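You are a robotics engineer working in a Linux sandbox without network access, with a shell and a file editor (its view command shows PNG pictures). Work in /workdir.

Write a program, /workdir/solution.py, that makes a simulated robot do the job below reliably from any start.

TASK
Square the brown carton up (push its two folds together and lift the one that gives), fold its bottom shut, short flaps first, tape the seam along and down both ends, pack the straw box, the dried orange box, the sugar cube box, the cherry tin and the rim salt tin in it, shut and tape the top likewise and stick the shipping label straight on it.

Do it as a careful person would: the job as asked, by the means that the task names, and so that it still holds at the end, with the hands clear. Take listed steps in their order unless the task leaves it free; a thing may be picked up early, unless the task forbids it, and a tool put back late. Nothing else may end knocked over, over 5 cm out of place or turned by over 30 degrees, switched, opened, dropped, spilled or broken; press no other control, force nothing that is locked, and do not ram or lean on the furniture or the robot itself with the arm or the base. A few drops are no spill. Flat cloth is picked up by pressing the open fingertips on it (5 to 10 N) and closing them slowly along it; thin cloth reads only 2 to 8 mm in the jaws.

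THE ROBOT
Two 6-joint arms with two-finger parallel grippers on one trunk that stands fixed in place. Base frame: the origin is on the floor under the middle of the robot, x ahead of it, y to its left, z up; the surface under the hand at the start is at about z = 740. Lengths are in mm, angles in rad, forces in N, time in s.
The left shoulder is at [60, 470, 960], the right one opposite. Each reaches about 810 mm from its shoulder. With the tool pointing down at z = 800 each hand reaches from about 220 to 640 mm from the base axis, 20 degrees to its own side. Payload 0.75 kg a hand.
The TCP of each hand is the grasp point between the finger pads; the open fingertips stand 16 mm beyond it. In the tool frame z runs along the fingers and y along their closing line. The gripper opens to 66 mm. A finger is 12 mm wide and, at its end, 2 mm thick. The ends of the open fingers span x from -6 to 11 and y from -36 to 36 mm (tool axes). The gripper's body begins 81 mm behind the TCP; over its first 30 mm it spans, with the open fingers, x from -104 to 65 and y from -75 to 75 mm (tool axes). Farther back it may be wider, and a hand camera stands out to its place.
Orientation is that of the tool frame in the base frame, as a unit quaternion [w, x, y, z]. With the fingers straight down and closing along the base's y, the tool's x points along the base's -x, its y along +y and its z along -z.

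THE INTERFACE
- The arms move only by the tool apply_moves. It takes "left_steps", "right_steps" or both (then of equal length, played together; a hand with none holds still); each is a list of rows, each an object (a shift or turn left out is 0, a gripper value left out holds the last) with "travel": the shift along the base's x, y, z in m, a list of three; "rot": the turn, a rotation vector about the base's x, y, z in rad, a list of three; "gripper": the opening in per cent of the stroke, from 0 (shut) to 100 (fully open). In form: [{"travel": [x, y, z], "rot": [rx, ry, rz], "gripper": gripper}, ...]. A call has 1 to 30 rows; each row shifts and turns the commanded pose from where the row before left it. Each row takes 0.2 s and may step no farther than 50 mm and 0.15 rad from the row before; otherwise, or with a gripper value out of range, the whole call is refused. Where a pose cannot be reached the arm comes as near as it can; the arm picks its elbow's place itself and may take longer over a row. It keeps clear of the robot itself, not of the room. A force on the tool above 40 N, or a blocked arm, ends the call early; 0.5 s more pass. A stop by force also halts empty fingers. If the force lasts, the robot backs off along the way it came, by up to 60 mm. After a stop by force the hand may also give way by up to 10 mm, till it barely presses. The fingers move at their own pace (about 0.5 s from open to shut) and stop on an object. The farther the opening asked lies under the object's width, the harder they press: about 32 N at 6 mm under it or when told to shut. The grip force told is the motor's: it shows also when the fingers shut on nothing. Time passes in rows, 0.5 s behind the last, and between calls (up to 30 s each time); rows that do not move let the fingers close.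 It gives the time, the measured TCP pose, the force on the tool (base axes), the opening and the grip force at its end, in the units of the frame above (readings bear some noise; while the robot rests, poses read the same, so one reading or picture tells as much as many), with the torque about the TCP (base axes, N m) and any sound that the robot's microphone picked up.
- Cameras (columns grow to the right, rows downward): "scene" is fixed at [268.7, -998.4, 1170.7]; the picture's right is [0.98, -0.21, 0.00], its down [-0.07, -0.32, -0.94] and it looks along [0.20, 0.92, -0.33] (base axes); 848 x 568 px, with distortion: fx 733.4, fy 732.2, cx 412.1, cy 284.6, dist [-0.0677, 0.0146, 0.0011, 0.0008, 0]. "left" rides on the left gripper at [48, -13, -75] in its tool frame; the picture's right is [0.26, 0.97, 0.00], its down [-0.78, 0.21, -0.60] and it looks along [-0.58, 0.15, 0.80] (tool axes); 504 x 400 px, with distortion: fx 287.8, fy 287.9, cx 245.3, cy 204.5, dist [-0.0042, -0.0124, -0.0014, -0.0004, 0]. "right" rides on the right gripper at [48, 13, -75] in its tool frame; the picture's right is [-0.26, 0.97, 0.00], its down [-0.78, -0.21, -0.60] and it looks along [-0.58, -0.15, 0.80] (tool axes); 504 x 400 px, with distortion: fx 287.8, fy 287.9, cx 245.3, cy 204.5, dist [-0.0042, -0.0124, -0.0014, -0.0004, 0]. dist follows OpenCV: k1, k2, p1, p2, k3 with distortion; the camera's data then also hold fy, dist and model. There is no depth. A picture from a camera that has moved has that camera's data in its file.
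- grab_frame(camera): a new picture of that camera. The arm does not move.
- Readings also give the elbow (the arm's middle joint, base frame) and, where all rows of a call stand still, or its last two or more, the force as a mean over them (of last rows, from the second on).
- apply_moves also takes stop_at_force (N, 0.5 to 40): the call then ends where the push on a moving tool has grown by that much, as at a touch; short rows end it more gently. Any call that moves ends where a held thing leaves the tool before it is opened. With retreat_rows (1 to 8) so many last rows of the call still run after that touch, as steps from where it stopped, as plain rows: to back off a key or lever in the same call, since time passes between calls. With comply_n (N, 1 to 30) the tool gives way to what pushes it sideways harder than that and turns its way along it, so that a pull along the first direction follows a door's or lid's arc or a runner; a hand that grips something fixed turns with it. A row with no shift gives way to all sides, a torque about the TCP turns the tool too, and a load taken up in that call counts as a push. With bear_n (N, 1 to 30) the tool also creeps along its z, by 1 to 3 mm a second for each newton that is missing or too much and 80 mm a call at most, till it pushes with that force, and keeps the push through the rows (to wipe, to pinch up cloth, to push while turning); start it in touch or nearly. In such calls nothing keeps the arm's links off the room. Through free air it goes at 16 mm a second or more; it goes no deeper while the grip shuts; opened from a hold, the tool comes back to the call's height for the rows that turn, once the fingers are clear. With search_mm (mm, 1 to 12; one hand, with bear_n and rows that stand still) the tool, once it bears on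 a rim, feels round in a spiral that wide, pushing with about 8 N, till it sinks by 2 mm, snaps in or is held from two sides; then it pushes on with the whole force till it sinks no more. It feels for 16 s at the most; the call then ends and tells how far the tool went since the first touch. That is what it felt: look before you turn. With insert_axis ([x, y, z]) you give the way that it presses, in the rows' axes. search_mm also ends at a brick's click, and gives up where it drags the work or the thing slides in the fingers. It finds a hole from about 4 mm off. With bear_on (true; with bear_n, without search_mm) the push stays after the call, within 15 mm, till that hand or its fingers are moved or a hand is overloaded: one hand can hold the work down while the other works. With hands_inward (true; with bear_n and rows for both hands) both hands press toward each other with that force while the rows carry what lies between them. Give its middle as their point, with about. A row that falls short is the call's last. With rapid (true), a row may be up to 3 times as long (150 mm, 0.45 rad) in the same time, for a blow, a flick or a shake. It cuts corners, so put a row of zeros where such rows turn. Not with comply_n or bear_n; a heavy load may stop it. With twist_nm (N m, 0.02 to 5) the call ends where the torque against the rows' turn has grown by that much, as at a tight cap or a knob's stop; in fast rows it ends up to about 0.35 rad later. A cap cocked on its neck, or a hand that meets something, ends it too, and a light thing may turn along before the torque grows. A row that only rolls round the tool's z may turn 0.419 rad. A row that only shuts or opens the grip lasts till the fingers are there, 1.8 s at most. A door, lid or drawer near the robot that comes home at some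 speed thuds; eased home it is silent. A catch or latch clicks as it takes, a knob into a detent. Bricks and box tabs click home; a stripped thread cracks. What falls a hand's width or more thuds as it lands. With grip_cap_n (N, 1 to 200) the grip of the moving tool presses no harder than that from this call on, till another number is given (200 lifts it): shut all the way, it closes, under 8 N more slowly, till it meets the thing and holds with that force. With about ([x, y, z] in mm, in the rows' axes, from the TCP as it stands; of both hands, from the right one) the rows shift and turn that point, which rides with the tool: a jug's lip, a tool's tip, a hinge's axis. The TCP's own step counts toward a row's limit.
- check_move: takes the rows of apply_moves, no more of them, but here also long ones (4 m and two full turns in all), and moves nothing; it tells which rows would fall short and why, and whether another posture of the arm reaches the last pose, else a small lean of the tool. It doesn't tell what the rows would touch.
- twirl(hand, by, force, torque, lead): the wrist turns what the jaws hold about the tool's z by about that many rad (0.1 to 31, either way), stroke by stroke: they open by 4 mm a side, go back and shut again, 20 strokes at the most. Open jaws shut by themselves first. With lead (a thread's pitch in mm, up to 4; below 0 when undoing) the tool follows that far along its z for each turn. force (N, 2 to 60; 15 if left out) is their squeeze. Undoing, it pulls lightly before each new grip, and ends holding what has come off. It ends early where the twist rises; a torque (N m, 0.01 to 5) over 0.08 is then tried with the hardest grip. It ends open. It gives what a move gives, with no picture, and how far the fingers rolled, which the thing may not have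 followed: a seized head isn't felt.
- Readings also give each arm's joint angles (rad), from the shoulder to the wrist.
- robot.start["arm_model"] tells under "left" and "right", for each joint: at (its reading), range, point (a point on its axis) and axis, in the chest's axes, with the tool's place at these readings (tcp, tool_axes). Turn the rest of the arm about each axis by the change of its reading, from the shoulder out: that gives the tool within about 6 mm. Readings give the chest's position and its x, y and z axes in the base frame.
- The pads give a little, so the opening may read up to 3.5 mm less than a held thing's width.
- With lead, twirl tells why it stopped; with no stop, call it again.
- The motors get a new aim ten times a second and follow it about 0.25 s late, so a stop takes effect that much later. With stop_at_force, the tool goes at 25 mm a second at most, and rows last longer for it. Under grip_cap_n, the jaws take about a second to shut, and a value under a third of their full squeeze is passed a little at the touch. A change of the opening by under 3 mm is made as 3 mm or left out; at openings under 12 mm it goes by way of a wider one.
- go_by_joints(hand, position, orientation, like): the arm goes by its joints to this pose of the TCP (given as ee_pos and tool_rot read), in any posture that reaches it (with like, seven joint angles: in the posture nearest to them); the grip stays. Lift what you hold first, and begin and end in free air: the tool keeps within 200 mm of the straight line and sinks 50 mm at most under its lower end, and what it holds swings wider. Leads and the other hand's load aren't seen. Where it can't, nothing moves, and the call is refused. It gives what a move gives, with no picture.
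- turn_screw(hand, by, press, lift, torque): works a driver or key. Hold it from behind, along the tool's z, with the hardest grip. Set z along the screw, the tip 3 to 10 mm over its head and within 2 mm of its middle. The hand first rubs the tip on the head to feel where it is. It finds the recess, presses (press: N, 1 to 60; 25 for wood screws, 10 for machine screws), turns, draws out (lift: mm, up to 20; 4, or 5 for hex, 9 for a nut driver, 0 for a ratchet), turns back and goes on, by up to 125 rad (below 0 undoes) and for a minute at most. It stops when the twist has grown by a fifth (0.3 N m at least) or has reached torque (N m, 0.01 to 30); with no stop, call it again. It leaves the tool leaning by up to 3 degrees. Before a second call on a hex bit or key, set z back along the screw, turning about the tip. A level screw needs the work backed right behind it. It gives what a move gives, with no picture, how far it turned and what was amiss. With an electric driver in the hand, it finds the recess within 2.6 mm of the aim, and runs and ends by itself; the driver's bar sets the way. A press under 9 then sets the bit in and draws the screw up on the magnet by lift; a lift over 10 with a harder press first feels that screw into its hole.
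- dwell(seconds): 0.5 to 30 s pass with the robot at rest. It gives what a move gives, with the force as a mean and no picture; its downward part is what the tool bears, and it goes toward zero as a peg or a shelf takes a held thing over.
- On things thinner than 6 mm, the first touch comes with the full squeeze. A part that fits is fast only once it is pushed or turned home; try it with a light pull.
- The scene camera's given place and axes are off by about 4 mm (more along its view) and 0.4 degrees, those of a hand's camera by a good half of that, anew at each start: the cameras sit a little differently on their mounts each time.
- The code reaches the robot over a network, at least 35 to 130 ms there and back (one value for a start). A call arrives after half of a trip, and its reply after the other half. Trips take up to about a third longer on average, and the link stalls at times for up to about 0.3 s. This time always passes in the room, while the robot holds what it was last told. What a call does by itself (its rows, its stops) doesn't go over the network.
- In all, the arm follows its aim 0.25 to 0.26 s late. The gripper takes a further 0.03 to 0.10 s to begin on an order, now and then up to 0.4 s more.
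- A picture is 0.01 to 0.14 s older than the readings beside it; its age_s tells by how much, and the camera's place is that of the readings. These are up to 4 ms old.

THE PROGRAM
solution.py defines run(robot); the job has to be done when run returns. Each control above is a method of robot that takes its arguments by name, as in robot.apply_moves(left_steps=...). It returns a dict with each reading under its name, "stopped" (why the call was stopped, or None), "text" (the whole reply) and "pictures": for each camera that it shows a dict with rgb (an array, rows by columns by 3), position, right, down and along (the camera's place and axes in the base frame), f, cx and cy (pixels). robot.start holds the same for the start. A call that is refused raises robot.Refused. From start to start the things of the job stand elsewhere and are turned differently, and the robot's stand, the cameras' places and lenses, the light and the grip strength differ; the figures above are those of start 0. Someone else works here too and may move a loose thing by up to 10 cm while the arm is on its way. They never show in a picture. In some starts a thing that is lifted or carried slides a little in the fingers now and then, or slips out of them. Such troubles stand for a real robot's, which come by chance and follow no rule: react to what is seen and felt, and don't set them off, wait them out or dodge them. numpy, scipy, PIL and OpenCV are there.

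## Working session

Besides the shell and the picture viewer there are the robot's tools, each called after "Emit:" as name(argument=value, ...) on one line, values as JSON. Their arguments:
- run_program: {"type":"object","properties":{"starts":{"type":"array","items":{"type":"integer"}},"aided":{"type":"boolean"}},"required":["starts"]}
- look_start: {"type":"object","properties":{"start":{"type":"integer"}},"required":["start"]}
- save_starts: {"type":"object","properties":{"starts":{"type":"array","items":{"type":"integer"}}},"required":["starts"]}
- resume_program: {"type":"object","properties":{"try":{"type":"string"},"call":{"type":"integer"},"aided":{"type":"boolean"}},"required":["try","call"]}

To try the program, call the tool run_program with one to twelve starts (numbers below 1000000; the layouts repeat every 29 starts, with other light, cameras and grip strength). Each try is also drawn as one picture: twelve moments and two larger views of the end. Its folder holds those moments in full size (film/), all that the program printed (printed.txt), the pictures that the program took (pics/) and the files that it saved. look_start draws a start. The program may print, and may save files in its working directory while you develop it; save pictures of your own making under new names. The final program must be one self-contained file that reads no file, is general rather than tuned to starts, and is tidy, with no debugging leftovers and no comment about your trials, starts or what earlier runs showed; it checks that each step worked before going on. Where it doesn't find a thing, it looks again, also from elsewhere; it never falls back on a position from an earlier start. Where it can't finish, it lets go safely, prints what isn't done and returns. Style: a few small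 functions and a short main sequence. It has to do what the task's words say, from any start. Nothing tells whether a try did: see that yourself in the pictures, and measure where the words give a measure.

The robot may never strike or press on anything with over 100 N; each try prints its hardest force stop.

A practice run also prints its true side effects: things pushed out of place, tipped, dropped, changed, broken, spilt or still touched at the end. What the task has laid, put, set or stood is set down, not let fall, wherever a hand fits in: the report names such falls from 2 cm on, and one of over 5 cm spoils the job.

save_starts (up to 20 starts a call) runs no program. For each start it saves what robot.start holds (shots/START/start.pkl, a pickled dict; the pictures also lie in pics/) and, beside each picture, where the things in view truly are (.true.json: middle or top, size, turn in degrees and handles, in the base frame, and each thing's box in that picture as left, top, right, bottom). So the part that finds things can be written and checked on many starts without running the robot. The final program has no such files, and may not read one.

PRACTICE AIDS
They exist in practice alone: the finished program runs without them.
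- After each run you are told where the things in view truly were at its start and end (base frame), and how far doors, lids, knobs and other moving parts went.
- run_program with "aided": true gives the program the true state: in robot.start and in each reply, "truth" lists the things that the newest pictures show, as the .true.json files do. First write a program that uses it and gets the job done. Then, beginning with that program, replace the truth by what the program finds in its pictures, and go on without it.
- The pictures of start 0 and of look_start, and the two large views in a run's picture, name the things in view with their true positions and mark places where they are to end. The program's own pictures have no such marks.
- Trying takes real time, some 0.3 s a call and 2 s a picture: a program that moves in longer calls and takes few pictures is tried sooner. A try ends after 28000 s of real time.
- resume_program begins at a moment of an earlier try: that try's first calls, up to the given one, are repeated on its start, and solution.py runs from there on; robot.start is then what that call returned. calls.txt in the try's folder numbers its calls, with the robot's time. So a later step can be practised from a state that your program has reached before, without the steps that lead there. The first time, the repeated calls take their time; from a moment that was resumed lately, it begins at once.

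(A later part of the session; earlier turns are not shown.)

```bash
cd /workdir && cat steps.py
```

```text
from see import *


# ---------------------------------------------------------------- squaring the carton and standing it up

def pusher(contact, push, lean, up=Z):
    """The fingers side by side, their tips at contact, leaning from -up towards push."""
    axes = axes_from(push * sin(lean) - up * cos(lean), x=push * cos(lean) + up * sin(lean))
    return pose(contact, axes) @ pose((-np.interp(lean, (80, 100), (8.6, -1.2)), 0, -16))


def at_left_fold(arm, fold, square, press, lift=0, lean=24):
    """The shut fingers against the left fold, or so much higher on the wall."""
    contact = apply(fold, (0, -press, lift + np.interp(square, (25, 45), (6, 9))))
    push = min(bearing(-fold[:3, 1]), bearing(contact - arm.shoulder) - 30)
    return pusher(contact, level(push), lean + np.interp(square, (60, 85), (0, 5)))


def at_right_fold(fold, square, press, hover=10):
    """One finger behind the right fold; the other is higher, and comes over the carton as that opens."""
    tilt, swivel = np.interp(square, (25, 45, 85, 120), (20, 30, 30, 22)), np.interp(square, (45, 85), (-90, -35))
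    below = STROKE * sin(tilt) - BOARD - hover
    corner = vec(0, -LENGTH - WIDTH * cos(square) - BOARD * sin(square), BOARD + WIDTH * sin(square))
    tip = corner + vec(0, press + below * min(cos(square) / sin(square), np.interp(square, (45, 65), (-0.2, 0.2))), -below)
    axes = turn(Z, swivel) @ turn(X, tilt) @ turn(Y, np.interp(square, (85, 120), (5, -20))) @ turn(X, 180)
    return fold @ pose(tip, axes) @ pose((1.2, -STROKE / 2, -16))


def both(rig, pairs, **options):
    return rig.move(dict(zip(rig.arms, zip(*pairs))), **options)


def square_up(rig, flat):
    """Push the folds together, lifting the right one, and go so far past square that it springs back to it."""
    left, right = rig.arms

    def fold(square, slide):
        return flat @ pose(Y * ((LENGTH + WIDTH) / 2 - slide * np.interp(cos(square), (cos(85), cos(35)), (1, 0))))

    def hands(square, press):
        return at_left_fold(left, fold(square, slide), square, press), at_right_fold(fold(square, slide), square, press)

    slide = min(range(40, 171, 10), key=lambda by: max(stretch(left, at_left_fold(left, fold(85, by), 85, 0)),
                                                       stretch(right, at_right_fold(fold(85, by), 135, 0))))
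    start, end, wide = fold(2, 0), fold(85, slide), hands(2, -7)
    inside = at_left_fold(left, start, 2, 15, 12), shifted(at_right_fold(start, 2, 25), Z * 22)
    rig.swing({arm: arm.solve(shifted(tool, Z * 120), arm.q) for arm, tool in zip(rig.arms, inside)}, {left: 0})
    both(rig, [inside])
    both(rig, [(at_left_fold(left, start, 2, -16, 12), shifted(wide[1], Z * 20)),
               (at_left_fold(left, start, 2, -8, 9), shifted(wide[1], Z * 15))], speed=40)
    rig.settle(left, right)
    both(rig, [wide], speed=50)
    both(rig, [hands(*stage) for stage in ((2, 8), (6, 25), (10, 25))], speed=25); rig.angles('10')
    both(rig, [hands(square, 25) for square in (15, 20, 25)], speed=40); rig.angles('25')
    both(rig, [hands(a, np.interp(a, (25, 45), (25, 3))) for a in range(30, 86, 5)], speed=70); rig.angles('85')
    rig.go(right, at_right_fold(end, 85, 2, -7), speed=40); rig.angles('held')
    rig.go(left, at_left_fold(left, end, 85, -7, 4), at_left_fold(left, end, 85, 0, 45, 44), speed=60); rig.angles('left up')
    both(rig, [(at_left_fold(left, end, a, 50 * cos(a) - 2, 45, 44), at_right_fold(end, a, 3, -7))
               for a in range(90, 106, 5)], speed=50); rig.angles('105')
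    rig.go(left, shifted(left.goal, flat[:3, 1] * 130 + Z * 100)); rig.angles('left off')
    for r in ((110,115,120),(125,130,135)):
        rig.go(right, *(at_right_fold(end, a, 0, -7) for a in r), speed=70); rig.angles(str(r[-1]))
    rig.call('dwell', seconds=10)
    rig.go(right, *(at_right_fold(end, a, -2, -3) for a in range(130, 89, -5)), speed=70); rig.angles('90')
    rig.go(right, at_right_fold(end, 90, -10, 60), speed=40); rig.angles('free')
    return end @ pose((0, -LENGTH / 2, BOARD + WIDTH / 2), LYING)


def on_wall(carton, normal, up, lean, gap=0, at=(0, 0, 0)):
    """The open fingertips on the wall with this outward normal, the hand leaning towards up (carton's axes)."""
    reach = abs(normal @ vec(LENGTH, WIDTH, 0)) / 2 + BOARD + gap
    return carton @ pusher(normal * reach + at, -normal, lean, up)


def stand_up(rig, start, end):
    """Press the lying carton between both hands, which hold only when nearly level, and stand it on its top flaps."""
    end = end @ pose(axes=turn(Z, -90) @ turn(Y, 90) @ LYING)
    up = unit(start[2, :3] + end[2, :3])

    def hand(arm, roll, carton, gap=0):
        return on_wall(carton, X * arm.side, up * roll, 90 - 13 * roll, gap, (0, 51, -10))

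    def hands(carton, gap=0):
        return [hand(arm, rolls[arm], carton, gap) for arm in rig.arms]

    def squeeze(carton, force):
        return {arm: carton[:3, 0] * -arm.side * force for arm in rig.arms}

    def raised(carton):
        return shifted(carton, Z * (TABLE + 180 - carton[2, 3]))

    rolls = {arm: 1 if ease(arm, [hand(arm, 1, start, 25), hand(arm, 1, start)]) > 0.15 else -1 for arm in rig.arms}
    wide = hands(start, 25)
    rig.swing({arm: max(arm.solutions(shifted(tool, Z * 150)), key=lambda q: q[4] * rolls[arm])
               for arm, tool in zip(rig.arms, wide)}, {arm: STROKE for arm in rig.arms}); rig.angles('above')
    both(rig, [wide, hands(start, 10)])
    rig.settle(*rig.arms); rig.angles('near')
    both(rig, [hands(start)], speed=30)
    rig.bear(squeeze(start, 13)); rig.angles('grip')
    both(rig, [hands(raised(start))], speed=80); rig.angles('lifted')
    both(rig, [hands(between(raised(start), raised(end), t)) for t in np.linspace(0, 1, 10)[1:]], loads=squeeze(end, 13))
    rig.angles('turned')
    both(rig, [hands(shifted(end, -Z * 2))], speed=50); rig.angles('down')
    rig.bear(squeeze(end, 0))
    both(rig, [hands(end, 25), [shifted(tool, Z * 170) for tool in hands(end, 40)]]); rig.angles('free')


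def standing(x, y, heading, height):
    """The carton's middle, x towards its left end and z up."""
    return on_table(x, y, heading + 90, height)


ON_FLAPS, ON_BOTTOM = HINGE_HEIGHTS[0] + FLAP, HINGE_HEIGHTS[0] + BOARD / 2


def above(rig, tools, height=120, grips=None):
    rig.swing({arm: arm.solve(higher(arm, tool, height), parked(arm)) for arm, tool in tools.items()}, grips)


def hinge_of(carton, normal):
    """The middle of the upper hinge of the wall with this outward normal (carton's axes)."""
    return apply(carton, normal * (abs(normal @ vec(LENGTH, WIDTH, 0)) + BOARD) / 2 + Z * HINGE_HEIGHTS[int(abs(normal[0]))])


def on_flap(carton, normal, angle, axes, gap=0):
    """The shut fingertips on the outer face of a short flap that is folded in by this angle."""
    outward = carton[:3, :3] @ normal
    face = outward * cos(angle) + Z * sin(angle)
    contact = hinge_of(carton, normal) + (Z * cos(angle) - outward * sin(angle)) * 62 + face * (BOARD / 2 + gap)
    return pose(contact, axes) @ pose((-3.7 + 4.9 * np.clip(4 * face @ axes[:, 0], -1, 1), 0, -16))


def folding(arm, carton):
    """The poses by which a hand folds in its short flap."""
    normal = X * arm.side
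    inward = carton[:3, :3] @ -normal

    def way(lean, roll):
        axes = axes_from(inward * sin(lean) - Z * cos(lean), x=inward * roll)
        start = on_flap(carton, normal, 0, axes, 22)
        return [shifted(start, Z * 50), start] + [on_flap(carton, normal, a, axes) for a in np.linspace(0, 130, 15)]

    return easiest(arm, [way(lean, roll) for lean in (20, 10) for roll in (1, -1)], 0.2)


def fold_short_flaps(rig, carton):
    """Both at once, so that the carton doesn't slide, and so far in that they stay nearly shut."""
    ways = {arm: folding(arm, carton) for arm in rig.arms}
    above(rig, {arm: way[0] for arm, way in ways.items()}, 0, {arm: 0 for arm in rig.arms}); rig.angles('above')
    rig.move({arm: way[1:2] for arm, way in ways.items()})
    rig.settle(*rig.arms); rig.angles('near')
    rig.move({arm: way[2:] for arm, way in ways.items()}, speed=70); rig.angles('fold')
    rig.call("dwell", seconds=8)
    rig.move({arm: [way[-4], way[-6], higher(arm, way[-6], 130)] for arm, way in ways.items()}); rig.angles('off')


def wedge(arm, carton):
    """The poses by which the open fingers go between the short flaps, and so hold both down."""
    along, across = carton[:3, 0], carton[:3, 1]

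    def way(lean):
        axes = axes_from(-across * sin(20) - along * sin(lean) - Z * cos(20) * cos(lean), x=across)
        tips = carton[:3, 3] - across * 17 - along * 0.6 * lean + Z * (HINGE_HEIGHTS[1] - 19 - 0.2 * lean)
        tool = pose(tips, axes) @ pose((-3.7, 0, -16))
        return [shifted(tool, Z * 60) @ pose(-Z * 60), shifted(tool, Z * 50), tool]

    return easiest(arm, [way(lean) for lean in (0, 15, 28)])


def dragging(arm, carton, along):
    """The poses by which level fingers, lying on a long flap's edge, draw it shut in steps of 5 degrees."""
    inward = carton[:3, 1] * arm.side

    def way(askew):
        def on_edge(angle):
            edge = hinge_of(carton, Y * -arm.side) + carton[:3, 0] * along + (Z * cos(angle) + inward * sin(angle)) * FLAP
            axes = pusher(edge, turn(Z, askew) @ inward, np.interp(angle, (10, 45, 90), (82, 73, 63)))[:3, :3]
            return pose(edge + Z * BOARD / 2 * sin(angle), axes) @ pose((8, 0, 8))

        shutting = [on_edge(angle) for angle in range(0, 91, 5)]
        return [shifted(shutting[0], Z * 50), shifted(shutting[0], Z * 12), *shutting]

    return easiest(arm, [way(askew) for askew in (20, 35, 50)])


def fold_long_flaps(rig, carton):
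    """Shut one over the short flaps, then the other. The left hand stays on the seam."""
    left, right = rig.arms
    hold, first, second = wedge(right, carton), dragging(left, carton, 90), dragging(right, carton, -40)
    above(rig, {right: hold[0], left: first[0]}, 0, {right: STROKE, left: 0}); rig.angles('above')
    rig.move({right: hold[1:2], left: first[1:2]})
    rig.settle(left, right)
    rig.go(right, hold[2], speed=60); rig.angles('wedged')
    press(rig, left, first[2], 9)
    rig.go(left, *first[3:10], speed=50); rig.angles('drag')
    rig.go(right, hold[1], hold[0])
    rig.go(left, *first[10:], speed=50); rig.angles('first shut')
    helping = pose(apply(carton, (-30, -18, ON_BOTTOM)), hold[2][:3, :3]) @ pose((-8.6, 0, -16))
    rig.go(right, shifted(helping, Z * 12), grip=20)
    press(rig, right, helping, 7); rig.angles('helping')
    aside = shifted(first[-1], carton[:3, 1] * -42)
    lift(rig, left)
    rig.go(left, shifted(aside, Z * 14))
    press(rig, left, aside, 7); rig.angles('aside')
    lift(rig, right, 130)
    above(rig, {right: second[0]}, 0, {right: 0})
    rig.go(right, second[1])
    press(rig, right, second[2], 9)
    rig.go(right, *second[3:10], speed=50); rig.angles('drag'); rig.snap()
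    rig.go(right, *second[10:], speed=50); rig.angles('second shut')
    lift(rig, left); rig.angles('left off')
    rig.go(left, shifted(holding_seam(carton, 50), Z * 14))
    press(rig, left, holding_seam(carton, 50), 12); rig.angles('clamped'); rig.snap()
    lift(rig, right, 120)
    rig.angles('off')


def holding_seam(carton, along):
    """The left hand lying low, its fingertips over the seam."""
    return pusher(apply(carton, (along, 10, ON_BOTTOM + 4)), turn(Z, 30) @ carton[:3, 1], 66)


def press(rig, arm, tool, force):
    """From just above, come down on something and push on it."""
    rig.settle(arm, within=2)
    rig.go(arm, tool, speed=25)
    rig.bear({arm: -Z * force}, 3)


def lift(rig, arm, height=14):
    rig.bear({arm: 0 * Z}, 2)
    rig.go(arm, higher(arm, arm.goal, min(height, 40)), higher(arm, arm.goal, height))


def swivel(rig, start, end):
    """Pinch a standing flap and slide the carton round by it."""
    def way(arm, along, lean, roll):
        axes = turn(Y, lean) @ turn(Z, roll) @ DOWN
        grip = inverse(start) @ pose(hinge_of(start, Y * -arm.side), start[:3, :3]) @ pose((along, 0, FLAP - 35), axes)
        held = [between(start, end, t) @ grip for t in np.linspace(0, 1, 7)]
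        return [shifted(held[0], Z * 70), *held, shifted(held[-1], Z * 70)]

    options = [(arm, easiest(arm, [way(arm, along, lean, roll) for lean in (0, 20, -20, 35, -35)
                                   for along in (0, 45, -45, 90, -90) for roll in (0, 180)])) for arm in rig.arms]
    arm, poses = max(options, key=lambda option: ease(*option))
    above(rig, {arm: poses[0]}, 0, {arm: 40})
    rig.go(arm, poses[1])
    rig.settle(arm)
    rig.grip(arm, 0); rig.angles('pinched')
    rig.go(arm, *poses[2:-1], speed=90)
    rig.settle(arm); rig.angles('swivelled')
    rig.grip(arm, 40)
    rig.go(arm, poses[-1]); rig.angles('let go')


# ---------------------------------------------------------------- the tape gun

ROLLER, NOSE, HANDLE = vec(142, -50, 0), vec(153, -50, -27), vec(-44, -17, -12)      # x to its nose, z up as it lies
HANG, GUN_WEIGHT = 40, 4


def gun_grip(pitch):
    """The hand on the gun's handle, leaning towards the handle's end."""
    return pose(HANDLE, turn(Y, -pitch) @ turn(X, 180)) @ pose(-Z * 10)


def tipping(arm, gun):
    """The gun is too heavy to be held level. So the hand lets it swivel on its nose, then draws it back and steeper."""
    def way(askew, draw):
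        lying = gun @ pose(HANDLE, turn(Z, askew)) @ pose(-HANDLE)
        swivelling = [lying @ pose(NOSE, turn(Y, a)) @ pose(-NOSE) @ gun_grip(12 + a) for a in np.linspace(0, HANG - 12, 5)]
        steeper = [lying @ pose(NOSE - X * draw * a, turn(Y, HANG - 12 + a)) @ pose(-NOSE) @ gun_grip(HANG) for a in (9, 18, 26)]
        return [shifted(swivelling[0], Z * 45), *swivelling, *steeper, higher(arm, steeper[-1], 60)]

    return easiest(arm, [way(askew, draw) for draw in (2.5, 4, 5.5) for askew in (0, 4, -4, 8, -8, 12, -12, 15, -15)], 0.12)


def turning_round(arm, tool):
    """The poses that take the gun, as it was picked up, high over the table and round until it hangs."""
    spin = np.sign(arm.solve(tool, parked(arm))[5])
    start = bearing(tool[:3, 1]) + 90
    return [higher(arm, tool, 45)] + [
        pose((400, -420, 1080), turn(Z, start + (57 + 180 * spin - start) * t) @ turn(Y, 52 + 38 * t) @ gun_grip(HANG)[:3, :3])
        for t in np.linspace(0.2, 1, 9)]


def take_gun(rig, gun):
    arm = rig.right
    way = tipping(arm, gun)
    way += turning_round(arm, way[-1])
    above(rig, {arm: way[0]}, 100, {arm: 46})
    rig.go(arm, way[0])
    rig.settle(arm)
    rig.go(arm, way[1], speed=50)
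    rig.settle(arm)
    rig.grip(arm, 0, grip_cap_n=13); rig.gun('gripped')
    rig.go(arm, *way[2:6], speed=60, loads={arm: Z * GUN_WEIGHT / 2})
    rig.grip(arm, 0, grip_cap_n=200); rig.gun('tight')
    rig.go(arm, *way[6:10], speed=80, loads={arm: Z * GUN_WEIGHT}); rig.gun('lifted')
    rig.go(arm, *way[10:]); rig.gun('hanging')
    return way


def put_gun_back(rig, way):
    arm = rig.right
    rig.go(arm, *way[:8:-1]); rig.gun('back')
    rig.go(arm, *(shifted(tool, Z * 18) for tool in way[8:5:-1]), way[5], speed=80); rig.gun('nose down')
    rig.grip(arm, 0, grip_cap_n=13)
    rig.go(arm, *way[4:1:-1], shifted(way[1], Z * 2), speed=50, loads={arm: 0 * Z}); rig.gun('lying')
    rig.grip(arm, 46, grip_cap_n=200)
    rig.go(arm, way[0], higher(arm, way[0], 100)); rig.gun('let go')


END = LENGTH / 2 + BOARD + 12      # the roller's middle when it is on an end wall


def taping(carton, grip, along, down, lean):
    """The hand that has the roller so far along the seam and down from the top, and the handle leaning ahead."""
    axes = turn(Y, lean) @ np.column_stack([-Z, -X, Y])
    return carton @ pose((along, 0, ON_BOTTOM - down), axes) @ pose(-ROLLER) @ grip


def tape_seam(rig, carton, grip):
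    """Up the right end, along the seam and down the left end, where the blade cuts the tape."""
    left, right = rig.arms
    ahead = carton[:3, 0]

    def roll(stages, push=0 * Z, speed=50):
        rig.go(right, *(taping(carton, grip, *stage) for stage in stages), speed=speed, loads={right: push + Z * GUN_WEIGHT})
        rig.tp(carton, stages[-1])

    hanging, clear = right.goal, min(55, carton[2, 3] + ON_BOTTOM - TABLE - 135)
    rig.go(right, shifted(taping(carton, grip, -END - 25, clear, 14), carton[:3, 1] * 140))
    roll([(-END - 22, clear, 14), (-END - 16, 55, 10)], speed=120)
    rig.settle(right)
    roll([(-END, 55, 10)], speed=30)
    roll([(-END, 55, 10)] * 4, ahead * 11)
    roll([(-END, 8, 12)], ahead * 11)
    roll([(-END, -12, 14), (-END + 12, -18, 15), (-108, -15, 16)])
    roll([(-108, -12, 16)] * 3, -Z * 8)
    roll([(-60, -12, 20)], -Z * 8)
    lift(rig, left)
    aside = shifted(holding_seam(carton, 20), carton[:3, 1] * -65)
    rig.go(left, shifted(aside, Z * 14))
    press(rig, left, aside, 12)
    roll([(0, -12, 28), (110, -12, 52)], -Z * 8, 60)
    roll([(END - 8, -15, 54), (END + 2, -6, 55), (END + 1, 16, 55)])
    roll([(END, 16, 55)] * 4, -ahead * 11)
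    roll([(END, 68, 55)], -ahead * 11)
    roll([(END + 10, 66, 46), (END + 22, 58, 40), (END + 20, -35, 38)], speed=100)
    rig.go(right, shifted(hanging, Z * (right.goal[2, 3] + 45 - hanging[2, 3])))


# ---------------------------------------------------------------- turning the carton upright

def flipping(start, end):
    """The hands' poses on the long walls: the right one rolls the carton end over end, the left one is the pivot."""
    first, last, up = start @ pose(-Z * 26), end @ pose(Z * 26), turn(Y, -30) @ Z

    def hands(share, height=None, gap=0):
        grip = between(first, last, share) @ pose(axes=turn(Y, 180 * share))
        grip[2, 3] = grip[2, 3] if height is None else TABLE + height
        pivot = apply(grip, -Y * (WIDTH / 2 + BOARD + gap) - turn(Y, -30) @ X * 20)
        return pusher(pivot, level(-90), 105, -Z), on_wall(grip, Y, up, 90 - 13 * grip[2, :3] @ up, gap)

    return [hands(0, 230, 25), hands(0, gap=25), hands(0, gap=10), hands(0),
            *(hands(share, 180) for share in np.linspace(0, 1, 13)),
            hands(1, last[2, 3] - TABLE - 2), hands(1, gap=25), hands(1, 260, 40)]


def flip(rig, start, end):
    left, right = rig.arms
    way = flipping(start, end)

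    def squeeze(carton, force):
        return {arm: carton[:3, 1] * arm.side * force for arm in rig.arms}

    above(rig, dict(zip(rig.arms, way[0])), 0, {left: 0, right: STROKE}); rig.angles('above')
    both(rig, way[1:3])
    rig.settle(left, right); rig.angles('near')
    both(rig, way[3:4], speed=30)
    rig.bear(squeeze(start, 13)); rig.angles('grip')
    both(rig, way[4:5], speed=80); rig.angles('lifted')
    both(rig, way[5:11], loads=squeeze(between(start, end, .5), 13)); rig.angles('half'); rig.snap()
    both(rig, way[11:-3], loads=squeeze(end, 13)); rig.angles('turned')
    both(rig, way[-3:-2], speed=50); rig.angles('down')
    rig.bear(squeeze(end, 0))
    both(rig, way[-2:]); rig.angles('free')


# ---------------------------------------------------------------- packing

FLOOR = -HINGE_HEIGHTS[1] + BOARD / 2


def item_grip(item, pitch, tilt=0):
    """The pads on the item's sides, the hand leaning towards its camera by pitch and sideways by tilt."""
    return pose(Z * (item.size[2] - 10), turn(X, tilt) @ turn(Y, pitch) @ turn(X, 180)) @ pose((-3.5, 0, -8))


def opening(item):
    return min(STROKE, item.size[1] + 20)


def lifting(arm, tool):
    """The poses by which the hand comes to a grasp, and lifts what it took higher than the carton."""
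    return [tool @ pose(-Z * 130), tool @ pose(-Z * 35), tool, *(higher(arm, tool, height) for height in (50, 130, 225))]


def yaws(item):
    return range(0, 360, 20) if item.round else (0, 180)


def swept(arm, item, way):
    """Points of the hand along its way, and of the forearm at the grasp."""
    wrist = apply(way[2], -Z * HAND)
    forearm = wrist - Z * 25 + np.outer((50, 100, 150), unit(arm.shoulder + Z * 100 - wrist))
    return np.vstack([hand_at(tool, opening(item)) for tool in way[:5]] + [forearm])


def stowing(arm, carton, item):
    """The poses that lower an item to its slot. The hand only just fits between the long flaps, so it tilts to a lane."""
    along, across, pitch = item.slot
    half, side = item.size[1] / 2, np.sign(across)
    tilt = np.degrees(np.arcsin(across / (item.size[2] - 5 + 100 * cos(pitch))))
    tool = carton @ pose((along, across - side * half, FLOOR + 2), turn(X, tilt)) @ pose(Y * side * half) @ item_grip(item, pitch)
    rail = tool @ pose(-Z * 92)
    entry = pose(rail[:3, 3] - carton[:3, 0] * 0.25 * along, carton[:3, :3] @ item_grip(item, max(pitch, 0))[:3, :3])
    inside = [shifted(between(entry, rail, share) @ pose(Z * 92), Z * height) for share, height in ((0, 105), (1, 40), (1, 0))]
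    return [higher(arm, inside[0], 120), higher(arm, inside[0], 50), *inside]


def upright_solid(carton):
    return pose((*carton[:2, 3], TABLE + 95), carton[:3, :3]), (LENGTH + 12, WIDTH + 12, 190)
```

```bash
cd /workdir && cat job.py && cat see.py
```

```text
from steps import *


# ---------------------------------------------------------------- sharing out the table

class Bench:
    """The things on the table, and the places where the carton has its short flaps folded, is taped and is packed."""

    def __init__(self, rig):
        place, views = survey(rig)
        self.flat = on_table(*place)
        self.items, self.gun, self.label = all_items(), tape_gun(), shipping_label()
        views += [look_at(rig, arm, *at) for arm, at in ((rig.left, (450, 380)), (rig.right, (500, -430)))]
        for thing in (*self.items, self.gun, self.label):
            if not thing.find(views[-2:]) and not thing.find(views):
                seek(rig, thing)
        self.plan(rig)

    def plan(self, rig):
        corners = [apply(self.flat, block(0 * Z, (274, 410, 0)))] + [apply(item.pose, item.parts[0]) for item in self.items]
        self.sure = cv2.convexHull(np.vstack(corners)[:, :2].astype(np.float32))
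        self.packed, self.carton = [], None
        x = np.clip(410, self.flat[0, 3] - 60, self.flat[0, 3] + 40)

        def off_gun(place):
            return min(20, clearance(footprint(place), self.gun.solids()))

        self.short = max(((x, y, 3) for y in (-30, -10, 10)), key=off_gun)
        self.taping = max(((x - back, y, 60) for y in (-70, -55, -45, -35) for back in (0, 20, 35)), key=off_gun)
        places = [(x + more, 470 - np.sqrt(565 ** 2 - (x + more - 60) ** 2), heading)
                  for more in (0, -20, 20, 40) for heading in (85, 75, 100)]
        self.packing = min(places, key=lambda place: sum(self.hinders(rig.left, item, item.pose, place) for item in self.items))

    def solids(self, item, *more):
        """The table, and all else that a hand has to keep clear of while it takes this item."""
        others = [thing for thing in (*self.items, self.gun) if thing is not item and thing not in self.packed]
        return [(pose((500, 0, TABLE - 56)), (900, 2000, 100)), *more, *(solid for thing in others for solid in thing.solids())]

    def hinders(self, arm, item, at, packing):
        """True if an item there is in the carton's way, or cannot be packed from there."""
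        stops = [standing(*place, 0) for place in (self.short, self.taping, packing, self.short)]
        passage = [upright_solid(between(a, b, t)) for a, b in zip(stops, stops[1:]) for t in (0, 0.33, 0.67)]
        passage += [(self.flat @ pose(Y * 230), (50, 50, 100))] * (self.carton is None)
        return (clearance(item.rim(at), passage) < 8
                or best_grip(arm, item, at, packing_grips(item), self.solids(item, upright_solid(stops[2])))[0] < 0.08)


def footprint(place):
    return apply(standing(*place, 30), lattice((-124, -89, 0), (124, 89, 0), 15))


def packing_grips(item):
    return [pose(axes=turn(Z, yaw)) @ item_grip(item, item.slot[2]) for yaw in yaws(item)]


def any_grips(item):
    """Grips from the plainest to the farthest reaching. A box that is taken askew turns square in the fingers."""
    end, askew = item.size[0] / 2 - 18, 0.9 * (STROKE - item.size[1]) + 10
    extras = [(0, 0)] + [(along, yaw) for yaw in (0, askew, -askew) for along in (end, -end)] * (not item.round)
    return [pose(X * along, turn(Z, yaw + more)) @ item_grip(item, pitch, tilt) for tilt in (0, 18, -18) for along, more in extras
            for pitch in (0, 20, -20, 35, -35, 50, -50) for yaw in yaws(item)]


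def best_grip(arm, item, at, grips, solids):
    """The first grip that leaves ample room, or else the roomiest, and that room: below 0 there is none."""
    best = -2, None
    for grip in grips:
        way = lifting(arm, at @ grip)
        room = ease(arm, way)
        if room > best[0]:
            best = max(best, (min(room, clearance(swept(arm, item, way), solids) / 40), grip), key=lambda option: option[0])
        if best[0] > 0.18:
            break
    return best


def free_spot(arm, bench, item, grip, obstacle):
    """Where the table is sure to be, the item is no longer in the way, and the hand can set it down."""
    solids = bench.solids(item, (obstacle[0], np.add(obstacle[1], (20, 20, 0))))
    spots = sorted(((x, y) for x in range(240, 660, 20) for y in range(100, 600, 20)
                    if cv2.pointPolygonTest(bench.sure, (x, y), True) > item.size[1] / 4),
                   key=lambda spot: np.hypot(spot[0] - bench.flat[0, 3], spot[1] - 300))
    for margin in (25, 12):
        for at in (on_table(*spot, heading) for spot in spots for heading in range(0, 360, 30)):
            if (clearance(item.rim(at), solids[1:]) > margin and best_grip(arm, item, at, [grip], solids)[0] > 0.1
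                    and not bench.hinders(arm, item, at, bench.packing)):
                return at
    raise Failed(f"there is no room for the {item.name}")


# ---------------------------------------------------------------- moving the items

def pick_up(rig, arm, item, choose):
    """Take the item with the grip that choose() finds for the place where it lies. Returns that grip."""
    for attempt in range(4):
        grip, expected = choose(), item.pose
        way = lifting(arm, item.pose @ grip)
        above(rig, {arm: way[-1]}, 0, {arm: STROKE})
        rig.go(arm, way[0], speed=180)
        found = item.find([rig.look(arm)]); rig.item(item, 'seen')
        if (found or attempt) and np.all(np.less(gap(expected, item.pose), (12, 0.2))):
            way = lifting(arm, item.pose @ grip)
            rig.go(arm, way[1], grip=STROKE if grip[1, 1] ** 2 < 0.95 and not item.round else opening(item))
            rig.settle(arm)
            rig.go(arm, way[2], speed=60)
            rig.settle(arm, within=2.5)
            rig.grip(arm, 0); rig.item(item, 'gripped', arm, grip)
            if abs(rig.width(arm) - item.size[1]) < 8:
                rig.go(arm, *way[3:]); rig.item(item, 'lifted', arm, grip)
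                if abs(rig.width(arm) - item.size[1]) < 8:
                    return grip
            else:
                rig.grip(arm, STROKE)
                rig.go(arm, way[1], way[0])
        rig.go(arm, way[-1], speed=180)
        seek(rig, item)
    raise Failed(f"the {item.name} could not be picked up")


def set_down(rig, arm, item, way):
    """Follow the way to its end, let go there and come back."""
    above(rig, {arm: way[0]}, 0)
    rig.go(arm, way[1])
    rig.settle(arm, within=2)
    rig.go(arm, *way[2:-1], speed=90)
    rig.settle(arm); rig.item(item, 'over', arm)
    rig.go(arm, way[-1], speed=50); rig.item(item, 'down', arm)
    rig.grip(arm, item.size[1] + 13); rig.item(item, 'open', arm)
    rig.go(arm, *way[-2::-1]); rig.item(item, 'left', arm)


def move_item(rig, bench, arm, item, obstacle, spot):
    def choose():
        room, grip = best_grip(arm, item, item.pose, any_grips(item), bench.solids(item, obstacle))
        if room < 0.03:
            raise Failed(f"the {item.name} is out of reach")
        return grip

    grip = pick_up(rig, arm, item, choose)
    item.pose = spot(grip)
    way = lifting(arm, shifted(item.pose @ grip, Z))
    set_down(rig, arm, item, [way[5], way[0], way[1], way[2]])
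    seek(rig, item)


def clear_away(rig, bench, item, obstacle):
    """Move an item that hinders. What the left hand cannot reach, the right one passes it by way of the flat carton."""
    left, right = rig.arms
    if best_grip(left, item, item.pose, any_grips(item), bench.solids(item, obstacle))[0] < 0.08:
        middle = [pose((bench.flat[0, 3], 0, TABLE + 12), turn(Z, heading)) for heading in range(0, 360, 30)]
        move_item(rig, bench, right, item, obstacle, lambda grip: max(middle, key=lambda at: min(
            ease(right, lifting(right, at @ grip)), best_grip(left, item, at, any_grips(item), [])[0])))
        park(rig, right)
        item.pose = shifted(item.pose, Z * 9)
    move_item(rig, bench, left, item, obstacle, lambda grip: free_spot(left, bench, item, grip, obstacle))


def pack(rig, bench, carton, item):
    arm, walls = rig.left, upright_solid(carton)

    def choose():
        for _ in range(3):
            room, grip = best_grip(arm, item, item.pose, packing_grips(item), bench.solids(item, walls))
            if room > 0.03:
                return grip
            clear_away(rig, bench, item, walls)
        raise Failed(f"the {item.name} cannot be taken from where it lies")

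    pick_up(rig, arm, item, choose)
    set_down(rig, arm, item, stowing(arm, carton, item))
    bench.packed.append(item)


# ---------------------------------------------------------------- the job

def erect(rig, bench):
    for item in bench.items:
        if bench.hinders(rig.left, item, item.pose, bench.packing):
            clear_away(rig, bench, item, (bench.flat, (274, 410, 20)))
    park(rig, *rig.arms); rig.mark('cleared')
    lying, square, _ = locate(rig, square_up(rig, bench.flat)); rig.where(lying, square)
    if abs(square - 90) > 15:
        raise Failed("the carton did not stay square")
    bench.carton = lying; rig.mark('square')
    bench.carton = standing(*bench.short, ON_FLAPS)
    stand_up(rig, lying, bench.carton); rig.mark('stood')


def bring(rig, bench, place, flaps):
    """Find the standing carton and slide it to this place. Returns the angles of its upper flaps."""
    goal = standing(*place, bench.carton[2, 3] - TABLE)
    for _ in range(3):
        bench.carton, square, flaps = locate(rig, bench.carton, flaps); rig.where(bench.carton, square, flaps)
        distance, angle = gap(bench.carton, goal)
        if distance < 15 and angle < 0.1:
            return flaps
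        swivel(rig, bench.carton, goal)
        bench.carton = goal
    raise Failed("the carton could not be slid into place")


def close_end(rig, bench):
    bring(rig, bench, bench.short, (0, 0, 0, 0))
    fold_short_flaps(rig, bench.carton); rig.mark('short')
    bring(rig, bench, bench.taping, (0, 80, 0, 80)); rig.mark('swivelled')
    fold_long_flaps(rig, bench.carton); rig.mark('long')
    bench.carton, square, flaps = locate(rig, bench.carton, (90, 90, 90, 90), [rig.right]); rig.where(bench.carton, square, flaps)
    seek(rig, bench.gun); rig.item(bench.gun, 'seen')
    way = take_gun(rig, shifted(bench.gun.pose, Z * 29))
    grip = gun_in_hand(rig); print('in hand', rig.dbg); rig.mark('gun')
    tape_seam(rig, bench.carton, grip)
    put_gun_back(rig, way)
    lift(rig, rig.left, 100)
    park(rig, *rig.arms); rig.mark('taped')


def turn_upright(rig, bench):
    start = locate(rig, bench.carton, (90, 90, 90, 90))[0]; rig.where(start)
    bench.carton = standing(*bench.packing, ON_BOTTOM)
    flip(rig, start, bench.carton); rig.mark('flipped')
    bring(rig, bench, bench.packing, (0, 0, 0, 0))
    park(rig, rig.right)
from core import *
from operator import methodcaller


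# ---------------------------------------------------------------- the things on the table

class Thing:
    """Something that lies on the table: how it looks, the room that it takes and where it was last seen."""

    def __init__(self, name, parts, colours, headings, span, bulk=None):
        self.name, self.parts, self.colours, self.headings, self.span = name, np.array(parts), colours, headings, span
        self.size = np.ptp(self.parts, axis=(0, 1))
        self.bulk = bulk or [(Z * self.size[2] / 2, self.size)]
        self.pose = None

    def solids(self, at=None):
        return [((self.pose if at is None else at) @ pose(centre), size) for centre, size in self.bulk]

    def rim(self, at):
        return apply(at, lattice(self.size * (-0.5, -0.5, 0.3), self.size * (0.5, 0.5, 0.3), 15))

    def allowed(self, grid):
        """Where it may be: near its last place, or else within its span of y."""
        if self.pose is not None:
            return np.linalg.norm(grid - self.pose[:2, 3], axis=-1) < 140
        return (self.span[0] < grid[..., 1]) & (grid[..., 1] < self.span[1]) & (grid[..., 0] < self.span[2])

    def find(self, views):
        """True if the pictures show it. Glare may hide its colour but for its edges, so its last place is tried too."""
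        score, guess = search(views, self.parts, self.colours, self.headings, self.allowed)
        last = vec(0, 0, 0) if self.pose is None else vec(*self.pose[:2, 3], bearing(self.pose[:3, 0]))
        self.dbg = score, guess, 0
        for start in [guess] * int(score > 0.25) + [last] * (self.pose is not None):
            place, matched = fit(layers(views, self.colours), lambda x: apply(on_table(*x), self.parts), start,
                                 vec(30, 30, 30), (12, 6, 3, 3), 4)
            self.dbg = score, place, matched
            if matched > 0.3:
                self.pose = on_table(*place[:2], last[2] + (place[2] - last[2] + 90) % 180 - 90)
                return True
        return False


class Item(Thing):
    """A box or a tin. Its slot tells where it goes, along and across the carton, and how the hand has to lean there."""

    def __init__(self, name, size, tint, slot):
        self.round, self.slot = size[0] == size[1], slot
        shape = drum(Z * size[2] / 2, size[0], size[2]) if self.round else block(Z * size[2] / 2, size)
        super().__init__(name, [shape], methodcaller("tinted", *tint),
                         [0] if self.round else range(-90, 90, 10), (-160, 720, 800))


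def all_items():
    return [Item("straw box", (140, 36, 26), (-0.62, 0.2), (-40, -40, 15)),
            Item("dried orange box", (85, 52, 34), (1.14, 0.03), (-68, 40, 28)),
            Item("sugar cube box", (70, 46, 30), (-0.36, -0.4), (18, 40, 0)),
            Item("cherry tin", (52, 52, 40), (0.91, -0.54), (87, 48, -26)),
            Item("rim salt tin", (54, 54, 28), (0, 0.46), (66, -42, -14))]


def gun_colours(view):
    """The red handle and the orange roll."""
    inside = ramp(view.warm - view.green / 2, 0.55, 0.85) * ramp(view.bright, 22, 35)
    return inside, (1 - inside) * ramp(view.bright, 45, 60)


GUN_PARTS = np.array([np.tile(block((-88, -17, 0), (129, 19.5, 35.5)), (8, 1)), drum(vec(36.5, 9.5, 0), 108, 48)])


def tape_gun():
    bulk = [((-88, -17, 24), (130, 20, 48)), ((36, 9, 29), (100, 100, 58)), ((115, -35, 29), (80, 56, 58))]
    return Thing("tape gun", GUN_PARTS + Z * 29, gun_colours, range(-50, 51, 5), (-560, -150, 700), bulk)


def paper(view):
    white = ramp(view.warm, 0.0, -0.1) * ramp(np.abs(view.green), 0.2, 0.1) * ramp(view.bright, 70, 110)
    return white, 1 - white


LABEL = vec(114, 76, 0.2)


def shipping_label():
    return Thing("shipping label", [block(Z * 75, LABEL)], paper, range(-60, 61, 5), (-700, -250, 670), [((12, 0, 38), (138, 100, 76))])


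def aim_camera(arm, target, offsets):
    """Joint angles that show the target from the first of these offsets that the arm reaches."""
    for offset in offsets:
        for down in (X, turn(Z, -45 * arm.side) @ X, turn(Z, 45 * arm.side) @ X):
            tool = viewpoint(arm, target + offset, target, down)
            if ease(arm, [tool]) > 0.15:
                return arm.solve(tool, parked(arm))
    raise Failed(f"the {arm.name} camera cannot be aimed at {np.round(target)}")


def look_at(rig, arm, x, y):
    """A picture of this place on the table, from over the carton's height."""
    target = vec(x, y, TABLE)
    back = (arm.shoulder + X * 150 - target) * (1, 1, 0)
    rig.swing({arm: aim_camera(arm, target, [back * share + Z * 380 for share in np.arange(0.1, 1, 0.1)])}, {arm: STROKE})
    return rig.look(arm)


def seek(rig, thing):
    """Look where the thing was last seen, then all over its side of the table."""
    arm = rig.left if thing.span[1] > 0 else rig.right
    places = [] if thing.pose is None else [thing.pose[:2, 3] + by for by in ((0, 0), (-70, 70), (-70, -70))]
    for x, y in places + [(x, y * arm.side) for x, y in ((450, 330), (580, 150), (600, 450), (350, 520), (330, 200), (560, -50))]:
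        if thing.find([look_at(rig, arm, x, y)]):
            return
    raise Failed(f"the {thing.name} was not found")


def gun_in_hand(rig):
    """The pose of the hand on the gun, from the red handle and the amber roll as its camera sees them."""
    view = rig.look(rig.right)
    red, amber = ramp(-view.green, 0.12, 0.3), ramp(view.warm + view.green, 0.55, 0.9)

    def grip(x):
        return pose(x[:3], turn(Z, x[3]) @ turn(Y, -x[4]) @ turn(X, 180))

    x, matched = fit([(view, (red, 1 - red), slice(1)), (view, (amber, 1 - amber), slice(1, 2))],
                     lambda x: apply(view.tool @ inverse(grip(x)), GUN_PARTS),
                     vec(-51, -17, -3, 0, 46), vec(8, 1, 4, 1, 10), (30, 15, 8, 4, 4))
    rig.dbg = x, matched
    if matched < 0.2 or not 25 < x[4] < 62:
        raise Failed("the tape gun does not sit well in the hand")
    return grip(x)


def locate(rig, guess, upper=(0, 0, 0, 0), arms=None):
    """Look at the erected carton. Returns its pose, the angle at its folds and those of the flaps at its z end."""
    lower, arms, views = [90 * (guess[2, 3] < TABLE + 70)] * 4, arms or rig.arms, []
    start, sigma = vec(0, 0, 0, 90, *upper), vec(30, 30, 10, 10, 4, 4, 4, 4)

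    def placed(x):
        return pose(guess[:3, 3] + (x[0], x[1], 0), turn(Z, x[2]) @ guess[:3, :3])

    def build(x):
        return apply(placed(x), carton_parts(x[3], lower, x[4:]))

    for back, aside in ((60, 230), (130, 120), (-20, 290)):
        rig.swing({arm: aim_camera(arm, guess[:3, 3], [(-back - more, (aside + more) * arm.side, 330) for more in (0, 50, 100)])
                   for arm in (arms if aside > 200 else arms[-1:])}, {arm: STROKE for arm in arms})
        views += [rig.look(arm) for arm in (arms if aside > 200 else arms[-1:])]
        if len(views) > 1:
            for dx, dy in [(0, 0)] + [(dx, dy) for dx in (-55, 0, 55) for dy in (-55, 0, 55) if dx or dy]:
                x, matched = fit(layers(views, View.cardboard), build, start + vec(dx, dy, 0, 0, 0, 0, 0, 0), sigma, (30, 15, 7, 3, 3), 9)
                rig.dbg = x, matched
                if matched > 0.5:
                    return placed(x), x[3], x[4:]
    raise Failed("the carton was not found where it should be")


# ---------------------------------------------------------------- reach and room

def stretch(arm, tool):
    return np.linalg.norm(apply(tool, -Z * HAND) - arm.shoulder)


def ease(arm, poses):
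    """How far (rad, or dm of reach) the arm stays from its limits on the way through these poses."""
    margin, last = 1, None
    for tool in poses:
        found = [q for q in arm.solutions(tool, 0) if q[4] > 0]
        if not found or last is not None and np.abs(found[0] - last).max() > 2:
            return -1
        last = found[0]
        margin = min(margin, (605 - stretch(arm, tool)) / 100, last[4] - 0.1,
                     *(last - arm.offset - LOW), *(HIGH - last + arm.offset))
    return margin


def easiest(arm, ways, enough=0.3):
    """The first of these lists of poses that the arm follows with ease, or else the easiest."""
    return max(ways, key=lambda poses: min(enough, ease(arm, poses)))


def higher(arm, tool, height):
    """So much higher, and nearer to the shoulder where the arm would not reach."""
    out = apply(tool, -Z * HAND) + Z * height - arm.shoulder
    excess = np.linalg.norm(out[:2]) - np.sqrt(max(592 ** 2 - out[2] ** 2, 0))
    return shifted(tool, Z * height - unit(out * (1, 1, 0)) * max(excess, 0))


def lattice(low, high, spacing=25):
    axes = [np.linspace(a, b, int(np.ceil((b - a) / spacing)) + 1) for a, b in zip(low, high)]
    return np.stack(np.meshgrid(*axes), -1).reshape(-1, 3)


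HAND_BODY = np.vstack([lattice((-22, -75, -105), (22, 75, -78), 30), lattice((45, -30, -97), (65, 30, -75), 30),
                       lattice((-104, -22, -135), (-60, 22, -97), 44), lattice((-30, -30, -225), (30, 30, -105), 60)])
FINGER = np.array([(x, y, z) for z, xs, thick in ((16, (-1.2, 8.6), 2), (5, (-4, 11), 7), (-6, (-7, 13), 12),
                                                  (-28, (-17, 20), 17), (-50, (-27, 27), 20)) for x in xs for y in (0, thick)])


def hand_at(tool, opening):
    finger = FINGER + Y * opening / 2
    return apply(tool, np.vstack([HAND_BODY, finger, finger * (1, -1, 1)]))


def clearance(points, solids):
    """The least distance from the points to the boxes, each a pose and a size; below 0 inside one."""
    least = 1000
    for centre, size in solids:
        beyond = np.abs(apply(inverse(centre), points)) - np.divide(size, 2)
        least = min(least, (np.linalg.norm(np.maximum(beyond, 0), axis=-1) + np.minimum(beyond.max(-1), 0)).min())
    return least
```

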